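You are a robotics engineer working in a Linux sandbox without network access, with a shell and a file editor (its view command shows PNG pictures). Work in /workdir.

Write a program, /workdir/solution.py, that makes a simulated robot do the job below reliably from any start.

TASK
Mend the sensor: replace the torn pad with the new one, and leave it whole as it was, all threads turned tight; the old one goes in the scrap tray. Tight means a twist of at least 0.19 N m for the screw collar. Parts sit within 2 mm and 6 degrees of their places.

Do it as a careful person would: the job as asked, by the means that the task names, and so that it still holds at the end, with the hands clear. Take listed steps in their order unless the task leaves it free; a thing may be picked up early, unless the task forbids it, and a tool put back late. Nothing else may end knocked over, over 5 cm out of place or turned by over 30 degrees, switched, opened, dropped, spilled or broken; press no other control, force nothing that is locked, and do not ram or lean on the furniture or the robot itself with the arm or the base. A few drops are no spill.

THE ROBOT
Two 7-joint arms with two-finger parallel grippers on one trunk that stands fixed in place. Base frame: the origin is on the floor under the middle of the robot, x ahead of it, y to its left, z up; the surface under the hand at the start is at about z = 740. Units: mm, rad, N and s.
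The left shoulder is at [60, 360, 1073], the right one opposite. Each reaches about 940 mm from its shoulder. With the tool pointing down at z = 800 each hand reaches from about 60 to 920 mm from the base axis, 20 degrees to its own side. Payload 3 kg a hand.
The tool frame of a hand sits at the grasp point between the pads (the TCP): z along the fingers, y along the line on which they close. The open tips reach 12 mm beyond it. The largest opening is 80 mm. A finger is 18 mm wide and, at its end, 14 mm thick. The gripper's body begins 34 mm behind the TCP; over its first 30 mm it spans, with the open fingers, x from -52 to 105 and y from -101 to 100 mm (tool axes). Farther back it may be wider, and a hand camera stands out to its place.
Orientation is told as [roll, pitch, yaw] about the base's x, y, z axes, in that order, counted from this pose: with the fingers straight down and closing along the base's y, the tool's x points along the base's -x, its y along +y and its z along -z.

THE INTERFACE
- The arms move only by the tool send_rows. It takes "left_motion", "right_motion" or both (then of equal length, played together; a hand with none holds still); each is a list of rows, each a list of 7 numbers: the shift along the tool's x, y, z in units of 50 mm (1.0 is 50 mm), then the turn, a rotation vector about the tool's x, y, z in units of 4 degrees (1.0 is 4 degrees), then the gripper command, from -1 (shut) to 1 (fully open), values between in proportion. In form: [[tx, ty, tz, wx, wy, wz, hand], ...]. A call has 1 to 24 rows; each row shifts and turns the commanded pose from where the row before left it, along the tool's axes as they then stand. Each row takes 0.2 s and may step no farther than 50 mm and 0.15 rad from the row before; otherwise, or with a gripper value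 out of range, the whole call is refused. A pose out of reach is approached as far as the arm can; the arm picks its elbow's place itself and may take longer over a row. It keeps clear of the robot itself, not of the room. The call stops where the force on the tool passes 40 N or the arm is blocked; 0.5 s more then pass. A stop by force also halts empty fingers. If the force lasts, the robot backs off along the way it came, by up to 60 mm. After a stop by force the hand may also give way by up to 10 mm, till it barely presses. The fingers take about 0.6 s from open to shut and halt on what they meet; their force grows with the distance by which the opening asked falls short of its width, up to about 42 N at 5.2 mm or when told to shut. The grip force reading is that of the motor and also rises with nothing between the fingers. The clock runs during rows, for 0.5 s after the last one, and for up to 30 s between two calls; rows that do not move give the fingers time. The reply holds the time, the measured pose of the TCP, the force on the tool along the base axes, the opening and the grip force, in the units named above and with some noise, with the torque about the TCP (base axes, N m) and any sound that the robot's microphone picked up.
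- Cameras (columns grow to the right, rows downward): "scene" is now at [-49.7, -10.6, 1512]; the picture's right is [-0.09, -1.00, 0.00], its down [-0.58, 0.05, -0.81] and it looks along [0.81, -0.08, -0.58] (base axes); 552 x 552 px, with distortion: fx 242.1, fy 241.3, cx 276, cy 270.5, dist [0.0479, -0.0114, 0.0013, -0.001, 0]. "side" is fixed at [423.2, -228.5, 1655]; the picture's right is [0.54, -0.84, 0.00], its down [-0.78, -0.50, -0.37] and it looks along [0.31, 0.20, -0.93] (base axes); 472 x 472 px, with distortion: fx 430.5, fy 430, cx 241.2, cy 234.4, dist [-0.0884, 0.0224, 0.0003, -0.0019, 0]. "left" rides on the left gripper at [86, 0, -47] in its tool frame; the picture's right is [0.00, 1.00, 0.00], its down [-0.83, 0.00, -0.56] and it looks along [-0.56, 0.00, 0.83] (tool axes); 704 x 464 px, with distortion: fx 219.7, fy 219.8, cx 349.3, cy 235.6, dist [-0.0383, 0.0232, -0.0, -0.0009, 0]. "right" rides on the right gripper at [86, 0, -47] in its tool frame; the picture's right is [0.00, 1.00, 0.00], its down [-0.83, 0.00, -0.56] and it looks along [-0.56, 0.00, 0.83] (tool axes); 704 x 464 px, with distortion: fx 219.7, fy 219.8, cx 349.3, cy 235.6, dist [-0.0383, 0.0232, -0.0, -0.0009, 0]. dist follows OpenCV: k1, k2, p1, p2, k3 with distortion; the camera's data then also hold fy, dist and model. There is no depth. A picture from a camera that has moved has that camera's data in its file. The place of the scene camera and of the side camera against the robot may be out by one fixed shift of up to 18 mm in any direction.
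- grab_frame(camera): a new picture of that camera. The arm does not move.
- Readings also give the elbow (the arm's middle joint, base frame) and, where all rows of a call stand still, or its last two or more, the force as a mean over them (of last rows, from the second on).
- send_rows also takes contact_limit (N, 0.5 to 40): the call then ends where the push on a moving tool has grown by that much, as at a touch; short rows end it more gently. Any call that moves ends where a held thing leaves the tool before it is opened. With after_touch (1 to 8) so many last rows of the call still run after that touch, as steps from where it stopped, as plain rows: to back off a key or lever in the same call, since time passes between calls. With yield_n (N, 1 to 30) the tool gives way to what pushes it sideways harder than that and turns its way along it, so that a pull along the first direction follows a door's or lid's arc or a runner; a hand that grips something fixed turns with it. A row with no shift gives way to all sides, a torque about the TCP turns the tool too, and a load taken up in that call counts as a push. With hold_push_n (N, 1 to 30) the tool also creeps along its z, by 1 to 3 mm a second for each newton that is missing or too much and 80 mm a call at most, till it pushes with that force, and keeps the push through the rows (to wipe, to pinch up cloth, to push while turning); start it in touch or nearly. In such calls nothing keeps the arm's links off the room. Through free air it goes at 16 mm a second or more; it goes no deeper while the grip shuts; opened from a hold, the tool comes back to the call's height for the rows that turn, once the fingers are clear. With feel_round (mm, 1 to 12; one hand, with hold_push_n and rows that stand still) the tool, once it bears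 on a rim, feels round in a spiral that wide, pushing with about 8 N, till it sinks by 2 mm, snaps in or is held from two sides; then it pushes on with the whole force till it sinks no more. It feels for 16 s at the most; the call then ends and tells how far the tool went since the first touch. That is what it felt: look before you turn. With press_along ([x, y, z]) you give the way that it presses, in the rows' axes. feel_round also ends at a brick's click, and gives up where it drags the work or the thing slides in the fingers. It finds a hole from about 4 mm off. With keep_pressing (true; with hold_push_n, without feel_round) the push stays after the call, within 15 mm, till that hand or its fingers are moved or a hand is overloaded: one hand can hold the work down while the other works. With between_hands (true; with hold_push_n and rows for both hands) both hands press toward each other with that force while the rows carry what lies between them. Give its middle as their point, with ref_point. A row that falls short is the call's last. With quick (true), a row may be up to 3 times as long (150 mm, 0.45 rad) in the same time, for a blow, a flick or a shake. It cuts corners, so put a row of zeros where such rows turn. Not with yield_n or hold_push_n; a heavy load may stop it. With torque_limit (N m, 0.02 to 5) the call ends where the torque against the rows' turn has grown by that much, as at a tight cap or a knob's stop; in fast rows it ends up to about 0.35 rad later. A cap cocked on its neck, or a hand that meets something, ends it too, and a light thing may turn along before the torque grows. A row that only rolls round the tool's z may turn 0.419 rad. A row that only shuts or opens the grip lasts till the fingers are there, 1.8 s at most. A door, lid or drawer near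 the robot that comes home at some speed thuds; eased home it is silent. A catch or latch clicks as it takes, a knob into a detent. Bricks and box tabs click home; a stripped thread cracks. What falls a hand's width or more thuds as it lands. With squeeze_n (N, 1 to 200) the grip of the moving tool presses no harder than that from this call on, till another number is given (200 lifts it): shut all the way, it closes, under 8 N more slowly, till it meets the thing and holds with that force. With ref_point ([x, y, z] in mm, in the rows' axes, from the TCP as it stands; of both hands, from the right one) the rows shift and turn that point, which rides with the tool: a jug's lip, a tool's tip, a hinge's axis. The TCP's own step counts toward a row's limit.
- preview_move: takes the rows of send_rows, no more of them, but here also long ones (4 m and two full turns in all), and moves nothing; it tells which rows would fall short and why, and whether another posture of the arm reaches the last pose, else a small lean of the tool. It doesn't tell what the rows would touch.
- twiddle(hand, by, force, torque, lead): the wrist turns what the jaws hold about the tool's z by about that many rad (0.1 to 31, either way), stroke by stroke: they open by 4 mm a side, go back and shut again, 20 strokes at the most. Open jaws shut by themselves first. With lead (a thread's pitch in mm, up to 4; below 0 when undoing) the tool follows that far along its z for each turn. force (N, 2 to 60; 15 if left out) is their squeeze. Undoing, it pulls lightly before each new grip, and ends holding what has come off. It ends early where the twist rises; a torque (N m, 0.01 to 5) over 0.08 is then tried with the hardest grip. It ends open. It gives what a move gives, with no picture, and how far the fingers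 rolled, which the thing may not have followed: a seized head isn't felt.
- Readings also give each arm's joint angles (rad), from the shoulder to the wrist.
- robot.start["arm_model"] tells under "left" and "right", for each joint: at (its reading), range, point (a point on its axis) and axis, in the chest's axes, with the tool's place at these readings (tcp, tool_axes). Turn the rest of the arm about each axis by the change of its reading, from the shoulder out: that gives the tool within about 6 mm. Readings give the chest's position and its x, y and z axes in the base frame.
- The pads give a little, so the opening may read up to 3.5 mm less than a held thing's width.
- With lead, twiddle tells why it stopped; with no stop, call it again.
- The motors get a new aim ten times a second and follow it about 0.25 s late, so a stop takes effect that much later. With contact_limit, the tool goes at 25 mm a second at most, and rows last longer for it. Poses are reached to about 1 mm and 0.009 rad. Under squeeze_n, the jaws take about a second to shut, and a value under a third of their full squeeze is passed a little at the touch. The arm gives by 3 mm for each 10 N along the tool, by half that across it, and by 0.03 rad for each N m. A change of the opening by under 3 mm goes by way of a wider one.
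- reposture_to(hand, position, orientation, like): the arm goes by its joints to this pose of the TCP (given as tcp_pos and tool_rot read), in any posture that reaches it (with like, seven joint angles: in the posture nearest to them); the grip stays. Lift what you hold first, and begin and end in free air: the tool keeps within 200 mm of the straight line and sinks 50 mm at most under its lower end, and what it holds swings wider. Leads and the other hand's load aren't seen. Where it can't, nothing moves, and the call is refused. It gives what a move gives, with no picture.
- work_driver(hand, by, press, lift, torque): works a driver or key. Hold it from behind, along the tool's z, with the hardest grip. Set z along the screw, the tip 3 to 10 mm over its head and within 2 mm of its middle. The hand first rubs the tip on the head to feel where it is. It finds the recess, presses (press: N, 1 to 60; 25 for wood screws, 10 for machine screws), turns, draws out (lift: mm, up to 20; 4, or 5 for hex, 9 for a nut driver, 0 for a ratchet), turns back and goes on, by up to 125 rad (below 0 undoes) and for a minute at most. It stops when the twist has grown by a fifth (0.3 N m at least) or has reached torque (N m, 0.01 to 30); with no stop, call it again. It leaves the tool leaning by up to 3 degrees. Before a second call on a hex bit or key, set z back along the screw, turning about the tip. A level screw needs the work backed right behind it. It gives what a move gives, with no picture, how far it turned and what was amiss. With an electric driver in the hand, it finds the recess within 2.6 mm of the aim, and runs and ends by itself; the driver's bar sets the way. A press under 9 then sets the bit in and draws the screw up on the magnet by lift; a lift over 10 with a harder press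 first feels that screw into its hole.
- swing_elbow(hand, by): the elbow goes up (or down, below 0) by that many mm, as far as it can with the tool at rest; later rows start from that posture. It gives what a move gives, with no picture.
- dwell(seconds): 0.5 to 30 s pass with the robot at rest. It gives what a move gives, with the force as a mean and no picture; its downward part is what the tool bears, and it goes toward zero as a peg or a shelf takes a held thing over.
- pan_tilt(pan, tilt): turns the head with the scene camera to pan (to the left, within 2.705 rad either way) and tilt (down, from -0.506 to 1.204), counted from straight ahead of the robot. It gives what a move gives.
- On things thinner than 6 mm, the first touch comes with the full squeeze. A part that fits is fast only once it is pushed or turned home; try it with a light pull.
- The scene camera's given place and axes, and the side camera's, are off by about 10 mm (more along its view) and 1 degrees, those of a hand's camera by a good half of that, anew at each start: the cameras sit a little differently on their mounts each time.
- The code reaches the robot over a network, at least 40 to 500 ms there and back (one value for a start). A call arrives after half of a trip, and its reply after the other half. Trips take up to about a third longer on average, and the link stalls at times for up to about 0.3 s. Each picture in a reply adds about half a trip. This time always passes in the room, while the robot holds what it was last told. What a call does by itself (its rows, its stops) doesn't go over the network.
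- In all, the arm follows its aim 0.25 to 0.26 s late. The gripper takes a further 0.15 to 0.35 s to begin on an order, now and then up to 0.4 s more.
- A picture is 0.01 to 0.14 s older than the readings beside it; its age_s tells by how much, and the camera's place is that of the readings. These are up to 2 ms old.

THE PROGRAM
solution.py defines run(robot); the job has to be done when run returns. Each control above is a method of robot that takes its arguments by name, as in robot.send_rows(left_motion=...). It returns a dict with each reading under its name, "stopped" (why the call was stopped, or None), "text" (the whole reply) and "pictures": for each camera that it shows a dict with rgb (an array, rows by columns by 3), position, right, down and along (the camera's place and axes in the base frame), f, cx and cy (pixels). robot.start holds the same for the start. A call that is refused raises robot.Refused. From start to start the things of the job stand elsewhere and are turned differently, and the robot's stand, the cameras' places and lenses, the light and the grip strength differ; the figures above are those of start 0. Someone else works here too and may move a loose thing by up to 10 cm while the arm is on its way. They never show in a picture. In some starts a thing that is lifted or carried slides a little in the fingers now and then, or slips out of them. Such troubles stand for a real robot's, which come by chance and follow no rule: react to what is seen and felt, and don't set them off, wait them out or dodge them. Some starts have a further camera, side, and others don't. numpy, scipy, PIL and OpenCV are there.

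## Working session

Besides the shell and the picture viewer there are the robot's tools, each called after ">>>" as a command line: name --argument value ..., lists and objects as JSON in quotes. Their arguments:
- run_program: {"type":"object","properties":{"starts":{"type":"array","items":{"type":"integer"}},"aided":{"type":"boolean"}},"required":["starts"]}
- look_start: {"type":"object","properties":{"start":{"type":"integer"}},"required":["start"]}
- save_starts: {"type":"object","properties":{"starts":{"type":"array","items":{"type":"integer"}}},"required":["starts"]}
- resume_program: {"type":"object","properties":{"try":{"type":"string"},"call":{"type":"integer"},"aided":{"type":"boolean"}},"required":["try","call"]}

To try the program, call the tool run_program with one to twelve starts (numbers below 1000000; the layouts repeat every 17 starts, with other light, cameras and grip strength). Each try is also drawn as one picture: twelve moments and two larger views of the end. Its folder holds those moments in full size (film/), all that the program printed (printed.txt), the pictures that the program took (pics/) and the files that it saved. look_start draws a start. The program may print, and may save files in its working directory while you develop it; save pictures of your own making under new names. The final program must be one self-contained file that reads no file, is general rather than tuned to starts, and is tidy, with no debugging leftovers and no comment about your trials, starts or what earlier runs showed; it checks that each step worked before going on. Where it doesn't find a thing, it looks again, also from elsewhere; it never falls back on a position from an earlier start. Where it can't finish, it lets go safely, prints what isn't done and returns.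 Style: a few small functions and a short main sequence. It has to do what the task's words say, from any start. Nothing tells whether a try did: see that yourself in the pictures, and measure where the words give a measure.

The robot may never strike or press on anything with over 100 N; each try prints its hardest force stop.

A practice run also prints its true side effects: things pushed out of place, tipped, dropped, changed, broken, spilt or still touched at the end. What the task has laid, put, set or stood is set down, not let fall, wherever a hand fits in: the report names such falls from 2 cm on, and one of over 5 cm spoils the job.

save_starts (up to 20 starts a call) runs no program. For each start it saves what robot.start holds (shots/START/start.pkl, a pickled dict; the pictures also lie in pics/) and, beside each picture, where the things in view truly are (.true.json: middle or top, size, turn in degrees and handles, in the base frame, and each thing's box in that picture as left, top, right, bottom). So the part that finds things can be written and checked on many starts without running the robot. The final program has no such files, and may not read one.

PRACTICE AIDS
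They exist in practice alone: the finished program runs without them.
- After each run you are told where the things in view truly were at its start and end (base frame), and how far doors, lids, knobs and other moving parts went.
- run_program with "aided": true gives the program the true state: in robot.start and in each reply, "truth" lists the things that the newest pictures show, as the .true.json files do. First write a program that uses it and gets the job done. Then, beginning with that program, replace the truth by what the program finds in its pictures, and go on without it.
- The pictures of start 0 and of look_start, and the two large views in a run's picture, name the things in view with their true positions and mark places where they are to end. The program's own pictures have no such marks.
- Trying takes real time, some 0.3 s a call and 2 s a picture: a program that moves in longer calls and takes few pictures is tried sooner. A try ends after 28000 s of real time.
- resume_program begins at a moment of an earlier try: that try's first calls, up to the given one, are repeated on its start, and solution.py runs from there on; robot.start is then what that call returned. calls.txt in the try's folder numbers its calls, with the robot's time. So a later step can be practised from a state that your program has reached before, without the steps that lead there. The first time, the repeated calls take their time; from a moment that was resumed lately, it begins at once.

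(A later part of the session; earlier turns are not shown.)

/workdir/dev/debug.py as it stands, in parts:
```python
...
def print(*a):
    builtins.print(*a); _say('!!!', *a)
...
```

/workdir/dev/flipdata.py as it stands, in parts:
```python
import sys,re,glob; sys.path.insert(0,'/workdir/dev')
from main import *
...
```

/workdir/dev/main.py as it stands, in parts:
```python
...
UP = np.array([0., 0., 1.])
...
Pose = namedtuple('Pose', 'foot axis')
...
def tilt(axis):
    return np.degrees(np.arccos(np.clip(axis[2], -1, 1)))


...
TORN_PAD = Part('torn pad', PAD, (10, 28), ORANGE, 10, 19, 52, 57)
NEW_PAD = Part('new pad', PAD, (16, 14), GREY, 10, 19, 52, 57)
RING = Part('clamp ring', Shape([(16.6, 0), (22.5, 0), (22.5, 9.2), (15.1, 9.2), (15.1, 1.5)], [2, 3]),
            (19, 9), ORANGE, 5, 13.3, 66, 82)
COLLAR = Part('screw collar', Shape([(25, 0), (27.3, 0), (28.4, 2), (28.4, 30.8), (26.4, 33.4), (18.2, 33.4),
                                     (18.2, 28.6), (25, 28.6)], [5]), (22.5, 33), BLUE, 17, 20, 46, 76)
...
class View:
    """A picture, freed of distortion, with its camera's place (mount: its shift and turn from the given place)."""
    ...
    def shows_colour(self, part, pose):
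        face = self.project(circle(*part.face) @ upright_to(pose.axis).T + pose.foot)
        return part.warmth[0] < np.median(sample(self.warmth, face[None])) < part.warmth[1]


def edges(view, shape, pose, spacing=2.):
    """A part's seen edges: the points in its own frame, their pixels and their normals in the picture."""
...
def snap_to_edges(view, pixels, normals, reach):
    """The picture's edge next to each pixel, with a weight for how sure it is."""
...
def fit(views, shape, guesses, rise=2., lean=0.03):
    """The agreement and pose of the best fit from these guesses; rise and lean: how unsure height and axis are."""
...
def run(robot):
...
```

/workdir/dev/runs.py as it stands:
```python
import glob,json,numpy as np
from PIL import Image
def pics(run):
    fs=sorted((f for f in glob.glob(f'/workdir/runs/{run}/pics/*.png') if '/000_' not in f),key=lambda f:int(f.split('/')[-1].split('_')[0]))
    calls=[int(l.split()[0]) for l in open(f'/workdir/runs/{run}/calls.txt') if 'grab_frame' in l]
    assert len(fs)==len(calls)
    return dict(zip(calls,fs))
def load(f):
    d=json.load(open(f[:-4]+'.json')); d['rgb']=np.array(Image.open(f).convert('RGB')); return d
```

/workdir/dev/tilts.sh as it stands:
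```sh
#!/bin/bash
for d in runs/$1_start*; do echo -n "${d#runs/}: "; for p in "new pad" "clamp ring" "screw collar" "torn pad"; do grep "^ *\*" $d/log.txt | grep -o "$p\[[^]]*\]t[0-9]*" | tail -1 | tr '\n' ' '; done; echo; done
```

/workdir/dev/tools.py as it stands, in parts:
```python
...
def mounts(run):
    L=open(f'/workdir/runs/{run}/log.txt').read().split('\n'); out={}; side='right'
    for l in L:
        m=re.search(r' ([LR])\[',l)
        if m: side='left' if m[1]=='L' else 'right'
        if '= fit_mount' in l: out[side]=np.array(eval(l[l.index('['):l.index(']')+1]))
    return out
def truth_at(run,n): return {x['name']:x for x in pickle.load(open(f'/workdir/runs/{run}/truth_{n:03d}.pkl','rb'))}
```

>>> run_program --starts '[58,59,60,61,62,63,64,65]' --aided true

```text
start 58: the program ran to its end; ended at 803 s after 448 calls; force stops 0; side effects: none; picture: runs/042_start58/film.png
truly, at the start (base frame, mm): new pad middle [774.0, -51.0, 755.0], turned -140.0 degrees; clamp ring middle [670.0, 50.0, 810.0], turned -90.0 degrees; screw collar middle [670.0, 50.0, 802.0], turned -90.0 degrees; torn pad middle [670.0, 50.0, 807.0], turned -90.0 degrees; scrap top [649.0, 229.0, 744.0], turned -64.0 degrees; spares dish middle [590.0, -100.0, 747.0], turned -105.0 degrees; cradle bracket middle [430.0, -10.0, 760.0], turned 92.0 degrees; scrap tray middle [649.0, 229.0, 754.0], turned -64.0 degrees; touch sensor leaflet middle [973.0, -40.0, 873.0], turned -91.0 degrees
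truly, at the end (base frame, mm): new pad middle [670.0, 50.0, 807.0], turned 176.0 degrees; clamp ring middle [669.0, 50.0, 810.0], turned -68.0 degrees; screw collar middle [670.0, 50.0, 802.0], turned -124.0 degrees; torn pad middle [652.0, 227.0, 759.0], turned -90.0 degrees; scrap top [649.0, 229.0, 744.0], turned -64.0 degrees; spares dish middle [590.0, -100.0, 747.0], turned -105.0 degrees; scrap tray middle [649.0, 229.0, 754.0], turned -64.0 degrees; cradle bracket middle [429.0, -10.0, 760.0], turned 94.0 degrees; touch sensor leaflet middle [973.0, -40.0, 873.0], turned -91.0 degrees
TEST drop new pad near
TEST ok new pad
TEST drop clamp ring near
TEST ok clamp ring
TEST drop screw collar near
TEST ok screw collar

start 59: the program ran to its end; ended at 1755 s after 620 calls; force stops 0; side effects: ts collar on the floor; picture: runs/042_start59/film.png
truly, at the start (base frame, mm): new pad middle [722.0, -274.0, 755.0], turned 48.0 degrees; clamp ring middle [670.0, -150.0, 810.0], turned -90.0 degrees; screw collar middle [670.0, -150.0, 802.0], turned -90.0 degrees; torn pad middle [670.0, -150.0, 807.0], turned -90.0 degrees; scrap top [653.0, 50.0, 744.0], turned -98.0 degrees; spares dish middle [607.0, -313.0, 747.0], turned -90.0 degrees; scrap tray middle [653.0, 50.0, 754.0], turned -98.0 degrees; cradle bracket middle [430.0, -210.0, 760.0], turned 91.0 degrees; touch sensor leaflet middle [893.0, -43.0, 873.0], turned -91.0 degrees
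truly, at the end (base frame, mm): new pad middle [670.0, -150.0, 807.0], turned 34.0 degrees; clamp ring middle [670.0, -150.0, 810.0], turned -44.0 degrees; screw collar middle [-1316.0, 3665.0, 29.0], turned -79.0 degrees; torn pad middle [653.0, 51.0, 759.0], turned -90.0 degrees; scrap top [653.0, 50.0, 744.0], turned -98.0 degrees; scrap tray middle [653.0, 50.0, 754.0], turned -98.0 degrees; cradle bracket middle [430.0, -210.0, 760.0], turned 91.0 degrees; touch sensor leaflet middle [903.0, -46.0, 873.0], turned -89.0 degrees; spares dish middle [607.0, -313.0, 747.0], turned -90.0 degrees
TEST drop new pad flip
TEST ok new pad
TEST drop clamp ring near
TEST ok clamp ring
TEST drop screw collar near
Trouble: the screw collar was not found.
Trouble: the screw collar was not found.
Trouble: the screw collar was not found.
Trouble: the screw collar was not found.
Trouble: the screw collar was not found.
Trouble: the screw collar was not found.
TEST FAILED it went wrong too often

start 60: the program ran to its end; ended at 1018 s after 463 calls; force stops 0; side effects: none; picture: runs/042_start60/film.png
truly, at the start (base frame, mm): new pad middle [548.0, -194.0, 755.0], turned -25.0 degrees; clamp ring middle [670.0, -100.0, 810.0], turned -90.0 degrees; screw collar middle [670.0, -100.0, 802.0], turned -90.0 degrees; torn pad middle [670.0, -100.0, 807.0], turned -90.0 degrees; scrap top [651.0, 51.0, 744.0], turned -94.0 degrees; scrap tray middle [651.0, 51.0, 754.0], turned -94.0 degrees; spares dish middle [654.0, -335.0, 747.0], turned -73.0 degrees; cradle bracket middle [430.0, -160.0, 760.0], turned 92.0 degrees; touch sensor leaflet middle [882.0, -43.0, 873.0], turned -91.0 degrees
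truly, at the end (base frame, mm): new pad middle [670.0, -99.0, 807.0], turned 134.0 degrees; clamp ring middle [670.0, -100.0, 810.0], turned -38.0 degrees; screw collar middle [755.0, -79.0, 756.0], turned -144.0 degrees; torn pad middle [651.0, 50.0, 759.0], turned -90.0 degrees; scrap top [651.0, 51.0, 744.0], turned -94.0 degrees; touch sensor leaflet middle [882.0, -43.0, 873.0], turned -91.0 degrees; scrap tray middle [651.0, 51.0, 754.0], turned -94.0 degrees; spares dish middle [654.0, -335.0, 747.0], turned -73.0 degrees; cradle bracket middle [430.0, -160.0, 760.0], turned 92.0 degrees
TEST drop new pad tilt
Trouble: stopped in row 9 (right hand): the held thing left the tool; the commanded pose is now the measured one.
TEST ok new pad
Trouble: stopped in row 7 (right hand): the held thing left the tool; the commanded pose is now the measured one.
Trouble: stopped in row 7 (right hand): the held thing left the tool; the commanded pose is now the measured one.
TEST drop clamp ring near
Trouble: the clamp ring does not sit in its place.
Trouble: the clamp ring does not sit in its place.
TEST ok clamp ring
TEST drop screw collar near
Trouble: the gripper cannot get at the screw collar.
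Trouble: the gripper cannot get at the screw collar.
Trouble: the gripper cannot get at the screw collar.
Trouble: the gripper cannot get at the screw collar.
Trouble: the gripper cannot get at the screw collar.
Trouble: the gripper cannot get at the screw collar.
TEST FAILED it went wrong too often

start 61: the program ran to its end; ended at 967 s after 512 calls; force stops 0; side effects: none; picture: runs/042_start61/film.png
truly, at the start (base frame, mm): new pad middle [740.0, -239.0, 755.0], turned 176.0 degrees; clamp ring middle [670.0, -150.0, 810.0], turned -90.0 degrees; screw collar middle [670.0, -150.0, 802.0], turned -90.0 degrees; torn pad middle [670.0, -150.0, 807.0], turned -90.0 degrees; scrap top [743.0, 48.0, 744.0], turned -77.0 degrees; cradle bracket middle [430.0, -210.0, 760.0], turned 91.0 degrees; spares dish middle [594.0, -321.0, 747.0], turned -111.0 degrees; scrap tray middle [743.0, 48.0, 754.0], turned -77.0 degrees
truly, at the end (base frame, mm): new pad middle [670.0, -150.0, 807.0], turned 113.0 degrees; clamp ring middle [669.0, -150.0, 810.0], turned -80.0 degrees; screw collar middle [670.0, -150.0, 802.0], turned -93.0 degrees; torn pad middle [739.0, 48.0, 759.0], turned -90.0 degrees; scrap top [743.0, 48.0, 744.0], turned -77.0 degrees; spares dish middle [594.0, -321.0, 747.0], turned -111.0 degrees; scrap tray middle [743.0, 48.0, 754.0], turned -77.0 degrees; cradle bracket middle [430.0, -210.0, 760.0], turned 91.0 degrees; touch sensor leaflet middle [958.0, -162.0, 873.0], turned -95.0 degrees
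TEST drop new pad near
TEST ok new pad
TEST drop clamp ring flip
TEST ok clamp ring
TEST drop screw collar flip
Trouble: the left arm fell short of its aim.
TEST ok screw collar

start 62: the program ran to its end; ended at 638 s after 248 calls; force stops 0; side effects: none; picture: runs/042_start62/film.png
truly, at the start (base frame, mm): new pad middle [540.0, -173.0, 755.0], turned 154.0 degrees; clamp ring middle [670.0, -150.0, 810.0], turned -90.0 degrees; screw collar middle [670.0, -150.0, 802.0], turned -90.0 degrees; torn pad middle [670.0, -150.0, 807.0], turned -90.0 degrees; scrap top [661.0, 24.0, 744.0], turned -71.0 degrees; cradle bracket middle [430.0, -210.0, 760.0], turned 91.0 degrees; spares dish middle [608.0, -361.0, 747.0], turned -110.0 degrees; scrap tray middle [661.0, 24.0, 754.0], turned -71.0 degrees
truly, at the end (base frame, mm): new pad middle [567.0, -213.0, 757.0], turned 101.0 degrees; clamp ring middle [448.0, -106.0, 744.0], turned -86.0 degrees; screw collar middle [549.0, -73.0, 756.0], turned -139.0 degrees; torn pad middle [661.0, 24.0, 759.0], turned -90.0 degrees; scrap top [661.0, 24.0, 744.0], turned -71.0 degrees; cradle bracket middle [430.0, -210.0, 760.0], turned 91.0 degrees; spares dish middle [608.0, -361.0, 747.0], turned -110.0 degrees; scrap tray middle [661.0, 24.0, 754.0], turned -71.0 degrees; touch sensor leaflet middle [927.0, -114.0, 873.0], turned -104.0 degrees; roller middle [590.0, 825.0, 770.0], turned -90.0 degrees
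TEST drop new pad near
Trouble: the new pad is no longer where it was seen.
Trouble: the new pad is no longer where it was seen.
Trouble: the new pad is no longer where it was seen.
Trouble: the new pad is no longer where it was seen.
Trouble: the new pad is no longer where it was seen.
Trouble: the new pad is no longer where it was seen.
TEST FAILED it went wrong too often

start 63: the program ran to its end; ended at 920 s after 397 calls; force stops 0; side effects: none; picture: runs/042_start63/film.png
truly, at the start (base frame, mm): new pad middle [745.0, -62.0, 755.0], turned 63.0 degrees; clamp ring middle [720.0, 50.0, 810.0], turned -90.0 degrees; screw collar middle [720.0, 50.0, 802.0], turned -90.0 degrees; torn pad middle [720.0, 50.0, 807.0], turned -90.0 degrees; scrap top [692.0, 321.0, 744.0], turned -91.0 degrees; spares dish middle [624.0, -89.0, 747.0], turned -53.0 degrees; scrap tray middle [692.0, 321.0, 754.0], turned -91.0 degrees; cradle bracket middle [480.0, -10.0, 760.0], turned 92.0 degrees; touch sensor leaflet middle [955.0, -3.0, 873.0], turned -92.0 degrees
truly, at the end (base frame, mm): new pad middle [507.0, 102.0, 757.0], turned 36.0 degrees; clamp ring middle [590.0, 170.0, 744.0], turned -90.0 degrees; screw collar middle [557.0, 5.0, 756.0], turned -30.0 degrees; torn pad middle [695.0, 321.0, 759.0], turned -90.0 degrees; scrap top [692.0, 321.0, 744.0], turned -91.0 degrees; cradle bracket middle [480.0, -10.0, 760.0], turned 92.0 degrees; spares dish middle [624.0, -90.0, 747.0], turned -53.0 degrees; scrap tray middle [692.0, 321.0, 754.0], turned -91.0 degrees
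Trouble: the screw collar is not rightly between the fingers.
TEST drop new pad near
Trouble: the gripper cannot get at the new pad.
Trouble: the fingers met something on the way to the new pad.
Trouble: the fingers met something on the way to the new pad.
Trouble: the new pad is no longer where it was seen.
Trouble: the new pad is no longer where it was seen.
Trouble: the new pad is no longer where it was seen.
TEST FAILED it went wrong too often

start 64: the program ran to its end; ended at 1762 s after 638 calls; force stops 0; side effects: none; picture: runs/042_start64/film.png
truly, at the start (base frame, mm): new pad middle [770.0, -166.0, 755.0], turned -106.0 degrees; clamp ring middle [670.0, 0.0, 810.0], turned -90.0 degrees; screw collar middle [670.0, 0.0, 802.0], turned -90.0 degrees; torn pad middle [670.0, 0.0, 807.0], turned -90.0 degrees; scrap top [805.0, 246.0, 744.0], turned -117.0 degrees; spares dish middle [553.0, -106.0, 747.0], turned -110.0 degrees; cradle bracket middle [430.0, -60.0, 760.0], turned 91.0 degrees; scrap tray middle [805.0, 246.0, 754.0], turned -117.0 degrees
truly, at the end (base frame, mm): new pad middle [669.0, 0.0, 807.0], turned -106.0 degrees; clamp ring middle [669.0, 0.0, 810.0], turned -89.0 degrees; screw collar middle [939.0, -675.0, 754.0], turned 93.0 degrees; torn pad middle [806.0, 246.0, 759.0], turned -90.0 degrees; scrap top [805.0, 246.0, 744.0], turned -117.0 degrees; touch sensor leaflet middle [983.0, -60.0, 873.0], turned -85.0 degrees; spares dish middle [553.0, -106.0, 747.0], turned -110.0 degrees; cradle bracket middle [430.0, -60.0, 760.0], turned 91.0 degrees; scrap tray middle [805.0, 246.0, 754.0], turned -117.0 degrees
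TEST drop new pad near
TEST ok new pad
TEST drop clamp ring flip
TEST ok clamp ring
TEST drop screw collar near
Trouble: the screw collar was not found.
Trouble: the screw collar was not found.
Trouble: the screw collar is no longer where it was seen.
Trouble: the screw collar was not found.
Trouble: the screw collar was not found.
Trouble: the screw collar was not found.
TEST FAILED it went wrong too often

start 65: the program ran to its end; ended at 1585 s after 565 calls; force stops 0; side effects: none; picture: runs/042_start65/film.png
truly, at the start (base frame, mm): new pad middle [673.0, -198.0, 755.0], turned -14.0 degrees; clamp ring middle [670.0, 50.0, 810.0], turned -90.0 degrees; screw collar middle [670.0, 50.0, 802.0], turned -90.0 degrees; torn pad middle [670.0, 50.0, 807.0], turned -90.0 degrees; scrap top [613.0, 233.0, 744.0], turned -116.0 degrees; scrap tray middle [613.0, 233.0, 754.0], turned -116.0 degrees; spares dish middle [552.0, -77.0, 747.0], turned -73.0 degrees; cradle bracket middle [430.0, -10.0, 760.0], turned 92.0 degrees; touch sensor leaflet middle [912.0, 70.0, 873.0], turned -87.0 degrees
truly, at the end (base frame, mm): new pad middle [670.0, 50.0, 807.0], turned -14.0 degrees; clamp ring middle [579.0, 73.0, 762.0], turned -75.0 degrees; screw collar middle [544.0, 60.0, 756.0], turned -142.0 degrees; torn pad middle [616.0, 232.0, 759.0], turned -90.0 degrees; scrap top [613.0, 233.0, 744.0], turned -116.0 degrees; scrap tray middle [613.0, 233.0, 754.0], turned -116.0 degrees
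TEST drop new pad near
TEST ok new pad
TEST drop clamp ring near
Trouble: the clamp ring was not found.
Trouble: the clamp ring is no longer where it was seen.
Trouble: the clamp ring is no longer where it was seen.
Trouble: the clamp ring was not found.
Trouble: the clamp ring was not found.
Trouble: the clamp ring was not found.
TEST FAILED it went wrong too often
```

```bash
cd /workdir && cp dev/main.py solution.py && dev/tilts.sh 042; n=$(grep -n "TEST drop" runs/042_start62/log.txt | head -1 | cut -d: -f1); tail -n +$n runs/042_start62/log.txt | grep -v PIC | grep -v "let_go" | cut -c1-170 | head -60
```

```text
042_start58: new pad[670, 50, 807]t0 clamp ring[669, 50, 810]t0 screw collar[670, 50, 802]t0 torn pad[652, 227, 759]t0 
042_start59: new pad[670, -150, 807]t0 clamp ring[670, -150, 810]t0 screw collar[-1316, 3665, 29]t90 torn pad[653, 51, 759]t0 
042_start60: new pad[670, -99, 807]t0 clamp ring[670, -100, 810]t0 screw collar[755, -79, 756]t0 torn pad[651, 50, 759]t0 
042_start61: new pad[670, -150, 807]t0 clamp ring[669, -150, 810]t0 screw collar[670, -150, 802]t0 torn pad[739, 48, 759]t0 
042_start62: new pad[567, -213, 757]t110 clamp ring[448, -106, 744]t0 screw collar[549, -73, 756]t0 torn pad[661, 24, 759]t0 
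042_start63: new pad[507, 102, 757]t109 clamp ring[590, 170, 744]t0 screw collar[557, 5, 756]t0 torn pad[695, 321, 759]t0 
042_start64: new pad[669, 0, 807]t0 clamp ring[669, 0, 810]t0 screw collar[939, -675, 754]t92 torn pad[806, 246, 759]t0 
042_start65: new pad[670, 50, 807]t0 clamp ring[579, 73, 762]t65 screw collar[544, 60, 756]t0 torn pad[616, 232, 759]t0 
!!! TEST drop new pad near
159 306s go R[652.1, -166.7, 856.9] r[0.0, 0.0, -0.2] F[0.0, 0.0, -1.0] T-0.01 w36.7 
        * new pad[652, -167, 853]t0
160 308s jaws R[652.3, -166.7, 857.0] r[0.1, 0.0, -0.2] F[0.0, -1.0, 0.0] T0.01 w80.0 
        * new pad[567, -213, 757]t110
161 310s  R[652.3, -166.7, 857.0] r[0.1, 0.0, -0.2] F[-0.0, 0.0, -0.0] T-0.02 w80.0 
162 312s go R[653.7, -163.9, 891.5] r[0.1, 0.0, -0.2] F[1.0, 0.0, 0.0] T0.0 w80.0 
163 313s go R[653.5, -166.0, 890.3] r[0.1, 0.0, -0.2] F[-1.0, 0.0, -0.0] T0.0 w80.0 
164 315s put_on>pick>take>find>look_closely>look_over>go R[668.5, -166.3, 860.1] r[0.0, 0.0, -0.2] F[-1.0, 0.0, -0.0] T-0.05 w80.0 
166 317s put_on>pick>take>find>look_closely>search>go R[669.7, -217.5, 859.9] r[0.1, 0.0, -0.1] F[0.0, -0.0, 1.0] T0.03 w80.0 
     = spot new pad 485 None
168 344s put_on>pick>take>find>search>views_around>look_over>go R[610.4, -165.6, 960.8] r[0.0, 0.0, -0.1] F[-0.0, -0.0, -0.0] T0.0 w80.0 
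170 347s put_on>pick>take>find>search>go R[610.0, -248.2, 961.7] r[0.1, 0.0, -0.2] F[-0.0, 0.0, 0.0] T-0.02 w80.0 
     = fit 0.72 [552.0, -217.8, 766.3] tilt 111.8 dir 15
     = fit 0.81 [553.1, -217.4, 762.5] tilt 108.6 dir 23
     = fit 0.68 [552.0, -217.6, 764.1] tilt 114.8 dir 31
     = spot new pad 292 [553.1, -217.4, 762.5] tilt 108.6 dir 23
172 372s put_on>pick>take>find>look_closely>look_over>go R[568.1, -217.9, 859.4] r[0.1, 0.0, -0.2] F[-1.0, -0.0, 0.0] T-0.03 w80.0 
174 375s put_on>pick>take>find>look_closely>search>go R[568.0, -268.3, 858.5] r[0.1, 0.0, -0.2] F[-0.0, 0.0, -0.0] T0.01 w80.0 
     = fit 0.87 [552.7, -217.9, 762.9] tilt 108.8 dir 21
     = fit 0.63 [560.4, -215.0, 744.0] tilt 0.1
     = fit 0.85 [559.1, -215.3, 769.0] tilt 179.7
     = fit 0.87 [552.7, -217.7, 762.8] tilt 109.3 dir 20
     = fit 0.87 [552.7, -217.8, 762.9] tilt 108.8 dir 21
     = fit 0.83 [553.9, -218.5, 761.8] tilt 110.2 dir 30
     = fit 0.71 [565.5, -213.4, 747.6] tilt 20.1 dir -168
     = spot new pad 483 [559.1, -215.3, 769.0] tilt 179.7
176 401s put_on>pick>take>grasp>jaws R[568.0, -268.3, 858.5] r[0.0, 0.0, -0.2] F[0.0, 0.0, -0.0] T0.0 w59.3 
177 403s put_on>pick>take>grasp>go R[558.6, -213.6, 858.5] r[0.0, 0.0, -0.2] F[-0.0, -0.0, 0.0] T0.02 w59.3 
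178 404s put_on>pick>take>grasp>go R[560.5, -216.5, 804.2] r[0.0, 0.0, -0.2] F[0.0, 0.0, -1.0] T-0.01 w59.3 
     = fit 0.81 [559.2, -215.0, 768.4] tilt 179.5
180 409s put_on>pick>take>grasp>feel R[559.6, -215.0, 771.5] r[0.0, 0.0, -0.2] F[0.0, -0.0, 0.0] T0.0 w59.3 
     = fit 0.53 [559.0, -215.3, 768.2] tilt 179.0
!!! Trouble: the new pad is no longer where it was seen.
185 416s put_on>pick>take>find>look_closely>look_over>go R[575.8, -214.7, 861.0] r[0.1, 0.0, -0.2] F[0.0, -0.0, 1.0] T0.03 w75.2 
187 418s put_on>pick>take>find>look_closely>search>go R[575.3, -266.6, 861.4] r[0.1, 0.0, -0.2] F[0.0, -1.0, 0.0] T-0.01 w75.2 
     = fit 0.84 [559.4, -215.2, 767.6] tilt 179.7
     = fit 0.85 [559.1, -215.2, 768.0] tilt 179.9
     = fit 0.81 [553.7, -216.6, 761.4] tilt 110.1 dir 14
     = fit 0.85 [553.0, -217.9, 762.6] tilt 109.2 dir 22
     = fit 0.85 [553.3, -218.0, 762.2] tilt 109.6 dir 25
     = fit 0.70 [562.4, -214.1, 749.2] tilt 14.6 dir -151
     = fit 0.62 [560.4, -211.5, 747.6] tilt 14.9 dir -109
     = spot new pad 487 [559.1, -215.2, 768.0] tilt 179.9
189 443s put_on>pick>take>grasp>jaws R[575.3, -266.5, 861.4] r[0.0, 0.0, -0.2] F[1.0, 0.0, 0.0] T0.0 w59.9 
190 446s put_on>pick>take>grasp>go R[558.3, -214.6, 858.7] r[-0.1, 0.1, 45.2] F[-0.0, 0.0, -0.0] T0.03 w59.9 
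191 448s put_on>pick>take>grasp>go R[558.8, -215.0, 802.6] r[-0.1, 0.1, 45.2] F[0.0, 0.0, -0.0] T-0.01 w59.9 
     = fit 0.67 [560.2, -215.9, 767.5] tilt 179.2
193 452s put_on>pick>take>grasp>feel R[561.5, -215.0, 770.4] r[-0.1, 0.1, 45.2] F[0.0, 1.0, 1.0] T-0.02 w59.9 
     = fit 0.50 [559.6, -215.8, 767.2] tilt 178.5
!!! Trouble: the new pad is no longer where it was seen.
198 460s put_on>pick>take>find>look_closely>look_over>go R[574.4, -215.6, 860.4] r[0.2, -0.1, -0.1] F[1.0, -0.0, 0.0] T-0.03 w75.9 
200 463s put_on>pick>take>find>look_closely>search>go R[574.4, -267.4, 860.3] r[0.2, -0.1, -0.1] F[-0.0, -1.0, 0.0] T0.03 w75.9 
     = fit 0.85 [559.3, -215.1, 768.1] tilt 179.7
     = fit 0.84 [559.1, -215.2, 768.5] tilt 179.8
     = fit 0.82 [553.7, -216.8, 761.8] tilt 110.7 dir 15
     = fit 0.84 [553.0, -217.9, 762.6] tilt 109.1 dir 22
     = fit 0.80 [554.0, -218.6, 761.9] tilt 111.6 dir 32
     = fit 0.66 [566.0, -213.5, 746.7] tilt 19.8 dir -172
     = fit 0.63 [560.0, -211.7, 747.5] tilt 14.0 dir -106
```

```bash
cd /workdir && n=$(grep -n "TEST drop" runs/042_start63/log.txt | head -1 | cut -d: -f1); tail -n +$n runs/042_start63/log.txt | grep  "!!!\|\*\|= spot\|grasp\|= lower\|look_at_hold \|free_place \[" | grep -v PIC | sed 's/>> .*//' | cut -c1-150 | head -120
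```

```text
!!! TEST drop new pad near
        * new pad[701, 19, 856]t0
        * new pad[750, -109, 759]t90 spares dish[624, -90, 747]t0
        * new pad[822, -165, 759]t90
        * new pad[825, -168, 759]t90
     = spot new pad 464 None
     = spot new pad 270 [750.3, 59.7, 747.1] tilt 20.6 dir 165
     = spot new pad 486 None
     = spot new pad 295 [731.3, 76.1, 761.5] tilt 112.8 dir 41
     = spot new pad 476 [736.0, 50.5, 763.0] tilt 105.6 dir 4
!!! Trouble: the gripper cannot get at the new pad.
     = spot new pad 488 None
     = spot new pad 258 None
     = spot new pad 292 [814.2, -179.7, 760.7] tilt 99.7 dir 42
     = spot new pad 136 [815.0, -180.3, 760.8] tilt 98.1 dir 54
257 578s put_on>pick>take>grasp>jaws R[828.8, -229.4, 858.2] r[-0.2, 0.0, 0.1] F[0.0, -0.0, 1.0] T-0.02 w60.2 
258 581s put_on>pick>take>grasp>go R[820.3, -171.6, 860.2] r[-5.6, 7.0, 54.7] F[0.0, -0.0, 0.0] T0.0 w60.2 
259 582s put_on>pick>take>grasp>go R[820.0, -171.6, 796.7] r[-5.6, 7.0, 54.7] F[-0.0, 0.0, -0.0] T0.01 w60.2 
261 585s put_on>pick>take>grasp>feel R[821.8, -172.1, 777.3] r[-5.6, 7.0, 54.7] F[-0.0, 0.0, -0.0] T-0.01 w60.2 
        * touch sensor leaflet[962, -3, 873]t0
!!! Trouble: the fingers met something on the way to the new pad.
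     = spot new pad 136 [815.3, -179.8, 760.3] tilt 94.9 dir 52
269 606s put_on>pick>take>grasp>jaws R[830.7, -230.0, 861.8] r[0.2, -0.3, 0.2] F[0.0, 0.0, -1.0] T0.0 w59.8 
270 608s put_on>pick>take>grasp>go R[820.7, -172.5, 859.6] r[-0.6, 4.2, 52.3] F[-0.0, -1.0, -0.0] T0.01 w59.8 
271 610s put_on>pick>take>grasp>go R[821.2, -171.3, 796.7] r[-0.6, 4.2, 52.3] F[0.0, 0.0, -0.0] T0.02 w59.8 
273 612s put_on>pick>take>grasp>feel R[823.6, -170.3, 775.7] r[-0.8, 4.1, 52.2] F[0.0, -1.0, 1.0] T0.0 w59.8 
        * touch sensor leaflet[964, 0, 873]t0
!!! Trouble: the fingers met something on the way to the new pad.
     = spot new pad 136 [816.3, -179.0, 759.0] tilt 89.1 dir 52
281 632s put_on>pick>take>grasp>jaws R[831.0, -232.9, 858.8] r[-0.1, 0.1, 0.0] F[0.0, -1.0, 0.0] T0.02 w60.0 
282 635s put_on>pick>take>grasp>go R[822.8, -169.5, 859.2] r[-6.4, 5.0, 51.9] F[-0.0, -1.0, -0.0] T0.02 w60.0 
283 636s put_on>pick>take>grasp>go R[823.0, -170.5, 797.0] r[-6.4, 5.0, 51.8] F[-0.0, 0.0, -1.0] T-0.01 w60.0 
285 639s put_on>pick>take>grasp>feel R[819.9, -171.0, 767.0] r[-6.4, 5.0, 51.8] F[0.0, 0.0, 0.0] T0.0 w60.0 
287 641s put_on>pick>take>grasp>feel R[823.0, -170.3, 761.8] r[-6.5, 5.0, 51.8] F[-0.0, 1.0, 1.0] T-0.01 w60.0 
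288 643s put_on>pick>take>grasp>close_on>jaws R[823.1, -170.3, 761.8] r[-6.2, 5.4, 51.8] F[-1.0, -0.0, -1.0] T-0.04 w36.5 
        * new pad[826, -168, 759]t90 touch sensor leaflet[965, 0, 873]t0
        * new pad[826, -168, 768]t90
        * new pad[825, -168, 856]t90
        * new pad[563, 51, 996]t85
     = find_free_place [490.3, 112.6, 739.7]
        * new pad[488, 112, 862]t63
     = look_at_hold [11.3, 0.1, 3.7] [-57.1, 0.2]
        * new pad[492, 112, 800]t63
        * new pad[491, 114, 797]t63
        * new pad[491, 112, 789]t63
        * new pad[490, 113, 782]t63
        * new pad[490, 113, 775]t63
        * new pad[491, 112, 768]t63
        * new pad[491, 112, 763]t63
     = lower 0.3
        * new pad[511, 102, 757]t108
        * new pad[511, 100, 757]t110
     = spot new pad 458 [505.2, 102.7, 767.4] tilt 179.7
308 696s put_on>pick>take>grasp>jaws R[492.7, 61.5, 860.3] r[0.0, 0.3, 0.2] F[-0.0, -0.0, 0.0] T0.04 w59.6 
309 700s put_on>pick>take>grasp>go R[505.0, 102.1, 858.7] r[-0.3, 0.1, 90.0] F[1.0, -1.0, 0.0] T0.0 w59.6 
310 701s put_on>pick>take>grasp>go R[504.5, 102.5, 800.3] r[-0.2, 0.1, 89.9] F[-0.0, -0.0, 1.0] T0.0 w59.6 
        * screw collar[557, 5, 756]t0
!!! Trouble: the new pad is no longer where it was seen.
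     = spot new pad 457 [497.7, 104.2, 762.0] tilt 108.9 dir -12
319 734s put_on>pick>take>grasp>jaws R[520.6, 50.3, 860.1] r[0.3, 0.1, 0.0] F[1.0, 0.0, -1.0] T-0.03 w59.7 
320 736s put_on>pick>take>grasp>go R[508.0, 102.3, 860.2] r[1.0, 17.9, -12.4] F[0.0, -0.0, -0.0] T0.03 w59.7 
321 737s put_on>pick>take>grasp>go R[507.5, 101.7, 820.5] r[0.9, 17.7, -12.5] F[-0.0, 0.0, 0.0] T0.02 w59.7 
323 742s put_on>pick>take>grasp>feel R[508.0, 103.0, 766.2] r[0.9, 17.7, -12.5] F[-0.0, -1.0, 1.0] T-0.02 w59.7 
325 743s put_on>pick>take>grasp>feel R[508.0, 101.9, 762.5] r[0.9, 17.7, -12.5] F[0.0, -0.0, 0.0] T-0.02 w59.7 
326 745s put_on>pick>take>grasp>close_on>jaws R[507.6, 101.7, 762.8] r[0.9, 17.7, -12.4] F[-0.0, 0.0, 0.0] T0.03 w36.9 
        * new pad[511, 101, 757]t109
        * new pad[511, 101, 765]t109
        * new pad[511, 102, 855]t109
        * new pad[564, 51, 993]t91
     = find_free_place [498.3, 248.6, 739.7]
        * new pad[498, 249, 859]t70
     = look_at_hold [9.8, 0.3, 4.1] [-57.3, -0.3]
        * new pad[494, 247, 801]t69
        * new pad[495, 249, 796]t69
        * new pad[495, 247, 788]t69
        * new pad[495, 248, 780]t69
        * new pad[494, 248, 774]t69
        * new pad[495, 248, 767]t69
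        * new pad[495, 250, 763]t69
     = lower 0.9
        * new pad[512, 257, 757]t109
        * new pad[515, 271, 757]t110
     = spot new pad 457 [502.0, 276.4, 762.4] tilt 108.8 dir -18
346 801s put_on>pick>take>grasp>jaws R[497.9, 199.1, 859.9] r[-0.1, -0.1, 0.0] F[-0.0, -1.0, 1.0] T0.01 w59.5 
347 802s put_on>pick>take>grasp>go R[512.5, 273.2, 859.2] r[4.1, 17.8, -18.2] F[0.0, -0.0, 0.0] T0.0 w59.5 
348 804s put_on>pick>take>grasp>go R[510.4, 271.7, 820.9] r[3.9, 17.9, -18.2] F[0.0, -1.0, -0.0] T0.0 w59.5 
350 808s put_on>pick>take>grasp>feel R[515.1, 273.8, 768.6] r[3.9, 17.9, -18.2] F[0.0, 0.0, 1.0] T0.01 w59.5 
352 810s put_on>pick>take>grasp>feel R[512.0, 272.4, 761.7] r[3.9, 17.9, -18.2] F[-0.0, 1.0, 0.0] T0.0 w59.5 
353 812s put_on>pick>take>grasp>close_on>jaws R[512.0, 272.4, 761.7] r[3.9, 17.9, -18.2] F[0.0, -0.0, -1.0] T-0.03 w36.6 
        * new pad[515, 271, 757]t109
        * new pad[515, 271, 766]t109
        * new pad[516, 272, 855]t109
        * new pad[567, 51, 996]t91
     = find_free_place [490.3, 110.6, 739.7]
        * new pad[496, 110, 861]t68
     = look_at_hold [4.7, 0.6, 3.1] [-57.3, -0.9]
        * new pad[488, 110, 801]t68
        * new pad[487, 110, 794]t68
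        * new pad[488, 111, 788]t68
        * new pad[487, 109, 780]t68
        * new pad[489, 111, 772]t68
        * new pad[487, 110, 767]t68
        * new pad[487, 111, 763]t68
     = lower 1.2
        * new pad[507, 102, 757]t109
     = spot new pad 468 [500.1, 102.5, 768.5] tilt 179.8
373 868s put_on>pick>take>grasp>jaws R[491.4, 60.3, 861.6] r[0.1, -0.1, 0.1] F[-0.0, 0.0, -0.0] T0.01 w59.5 
374 869s put_on>pick>take>grasp>go R[499.1, 104.1, 859.4] r[0.1, -0.1, 0.1] F[1.0, 0.0, -0.0] T0.01 w59.5 
375 871s put_on>pick>take>grasp>go R[500.0, 102.2, 802.0] r[0.1, -0.1, 0.1] F[0.0, 0.0, -1.0] T0.01 w59.5 
377 874s put_on>pick>take>grasp>feel R[500.9, 102.7, 770.1] r[0.1, -0.1, 0.1] F[-0.0, -0.0, -0.0] T0.02 w59.5 
!!! Trouble: the new pad is no longer where it was seen.
     = spot new pad 454 [500.5, 102.5, 766.0] tilt 179.6
386 906s put_on>pick>take>grasp>jaws R[517.0, 53.5, 857.9] r[0.1, -0.1, 0.1] F[-1.0, -0.0, -0.0] T0.01 w59.8 
387 908s put_on>pick>take>grasp>go R[499.6, 102.2, 861.8] r[-0.2, 0.2, 44.9] F[-0.0, -1.0, -0.0] T-0.02 w59.8 
388 909s put_on>pick>take>grasp>go R[500.2, 104.2, 799.0] r[-0.2, 0.2, 44.9] F[-0.0, -1.0, -0.0] T-0.02 w59.8 
390 912s put_on>pick>take>grasp>feel R[500.5, 102.1, 771.0] r[-0.2, 0.2, 44.9] F[0.0, -1.0, -0.0] T0.05 w59.8 
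!!! Trouble: the new pad is no longer where it was seen.
!!! TEST FAILED it went wrong too often
```

```bash
cd /workdir && nproc && cat > dev/spotdata.py <<'E'
import sys,re,glob,pickle; sys.path.insert(0,'/workdir/dev')
from main import *
from runs import *
from tools import mounts, truth_at
PARTS={p.name:p for p in (TORN_PAD,NEW_PAD,RING,COLLAR)}
def searches(run):
    P=pics(run) if not run.startswith('041') else None; M=mounts(run); last=[]; fits=[]
    for l in open(f'/workdir/runs/{run}/log.txt'):
        if ' PIC ' in l: last=(last+[int(l.split()[0])])[-2:]; fits=[]; where=l.split()[-1]
        m=re.match(r'\s+= fit ([\d.]+) (\[.*\]) tilt ([\d.]+)(?: dir (-?\d+))?',l)
        if m:
            t,d=np.radians(float(m[3])),np.radians(float(m[4] or 0))
            ax=np.array([np.sin(t)*np.cos(d),np.sin(t)*np.sin(d),np.cos(t)]) if m[4] else UP*np.sign(np.cos(t))
            fits.append(Pose(np.array(eval(m[2])),ax))
        m=re.match(r'\s+= spot (torn pad|new pad|clamp ring|screw collar) ',l)
        if m and fits and where.endswith('search'):
            side=P[last[0]].split('_')[-1][:-4]
            yield last,[load(P[k]) for k in last],M.get(side,np.zeros(6)),PARTS[m[1]],fits,truth_at(run,last[0]).get(m[1])
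E
cat > /tmp/ev6.py <<'E'
import sys; sys.path.insert(0,'/workdir/dev')
from spotdata import *
from multiprocessing import Pool
def near_share(view,shape,pose,s):
    _,pix,n=edges(view,shape,pose)
    found,sure=snap_to_edges(view,pix,n,2.5)
    d2=((found-pix)**2).sum(1)
    return float(np.average(d2,weights=sure+1e-6)), float(np.mean(np.exp(-d2/2/s**2)*(sure>0.2))), len(pix)
def one(run):
    out=[]
    for last,ps,mount,part,fits,t in searches(run):
        views=[View(p,mount) for p in ps]; rows=[]
        for g in fits:
            sc,p=fit(views,part.shape,[g],4,0.02 if abs(g.axis[2])>0.99 else 0.15)
            if sc<0.6 or not views[0].shows_colour(part,p): continue
            c=p.foot+part.shape.height/2*p.axis
            dt=abs(tilt(p.axis)-t['tilt']) if t else 99
            if t and part is RING: dt=min(dt,abs(180-tilt(p.axis)-t['tilt']))
            d=np.linalg.norm(c-t['centre']) if t else 99
            m=np.mean([near_share(v,part.shape,p,0.7) for v in views],0)
            rows.append(dict(sc=sc,mis=m[0],share=m[1],n=m[2],d=d,dt=dt,tilt=tilt(p.axis),h=views[0].eye[2]-740,c=c))
        if rows: out.append((run,last[0],part.name,t and t['tilt'],rows))
    return out
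with Pool(4) as pool: R=sum(pool.map(one,[d.split('/')[-1] for d in sorted(glob.glob('/workdir/runs/042_*'))]),[])
pickle.dump(R,open('/tmp/R.pkl','wb')); print(len(R))
E
time python3 /tmp/ev6.py && python3 - <<'E'
import pickle,numpy as np
R=pickle.load(open('/tmp/R.pkl','rb'))
for name in ('torn pad','new pad','clamp ring','screw collar'):
  for near in (True,False):
    for lab,f in (('true',lambda r:r['d']<4 and r['dt']<8),('wrong pose',lambda r:r['d']<25 and (r['d']>6 or r['dt']>25)),('ghost',lambda r:r['d']>=25)):
        rows=[r for x in R if x[2]==name for r in x[4] if f(r) and (r['h']<200)==near]
        if rows: print(f'{name:13s}{"near" if near else "far ":5s}{lab:11s}{len(rows):4d}',*[f"{k} {np.round(np.percentile([r[k] for r in rows],[0,10,50,90,100]),2)}" for k in ('sc','mis','share')])
E
```

```text
2
0
real	0m0.653s
user	0m0.597s
sys	0m0.109s
```

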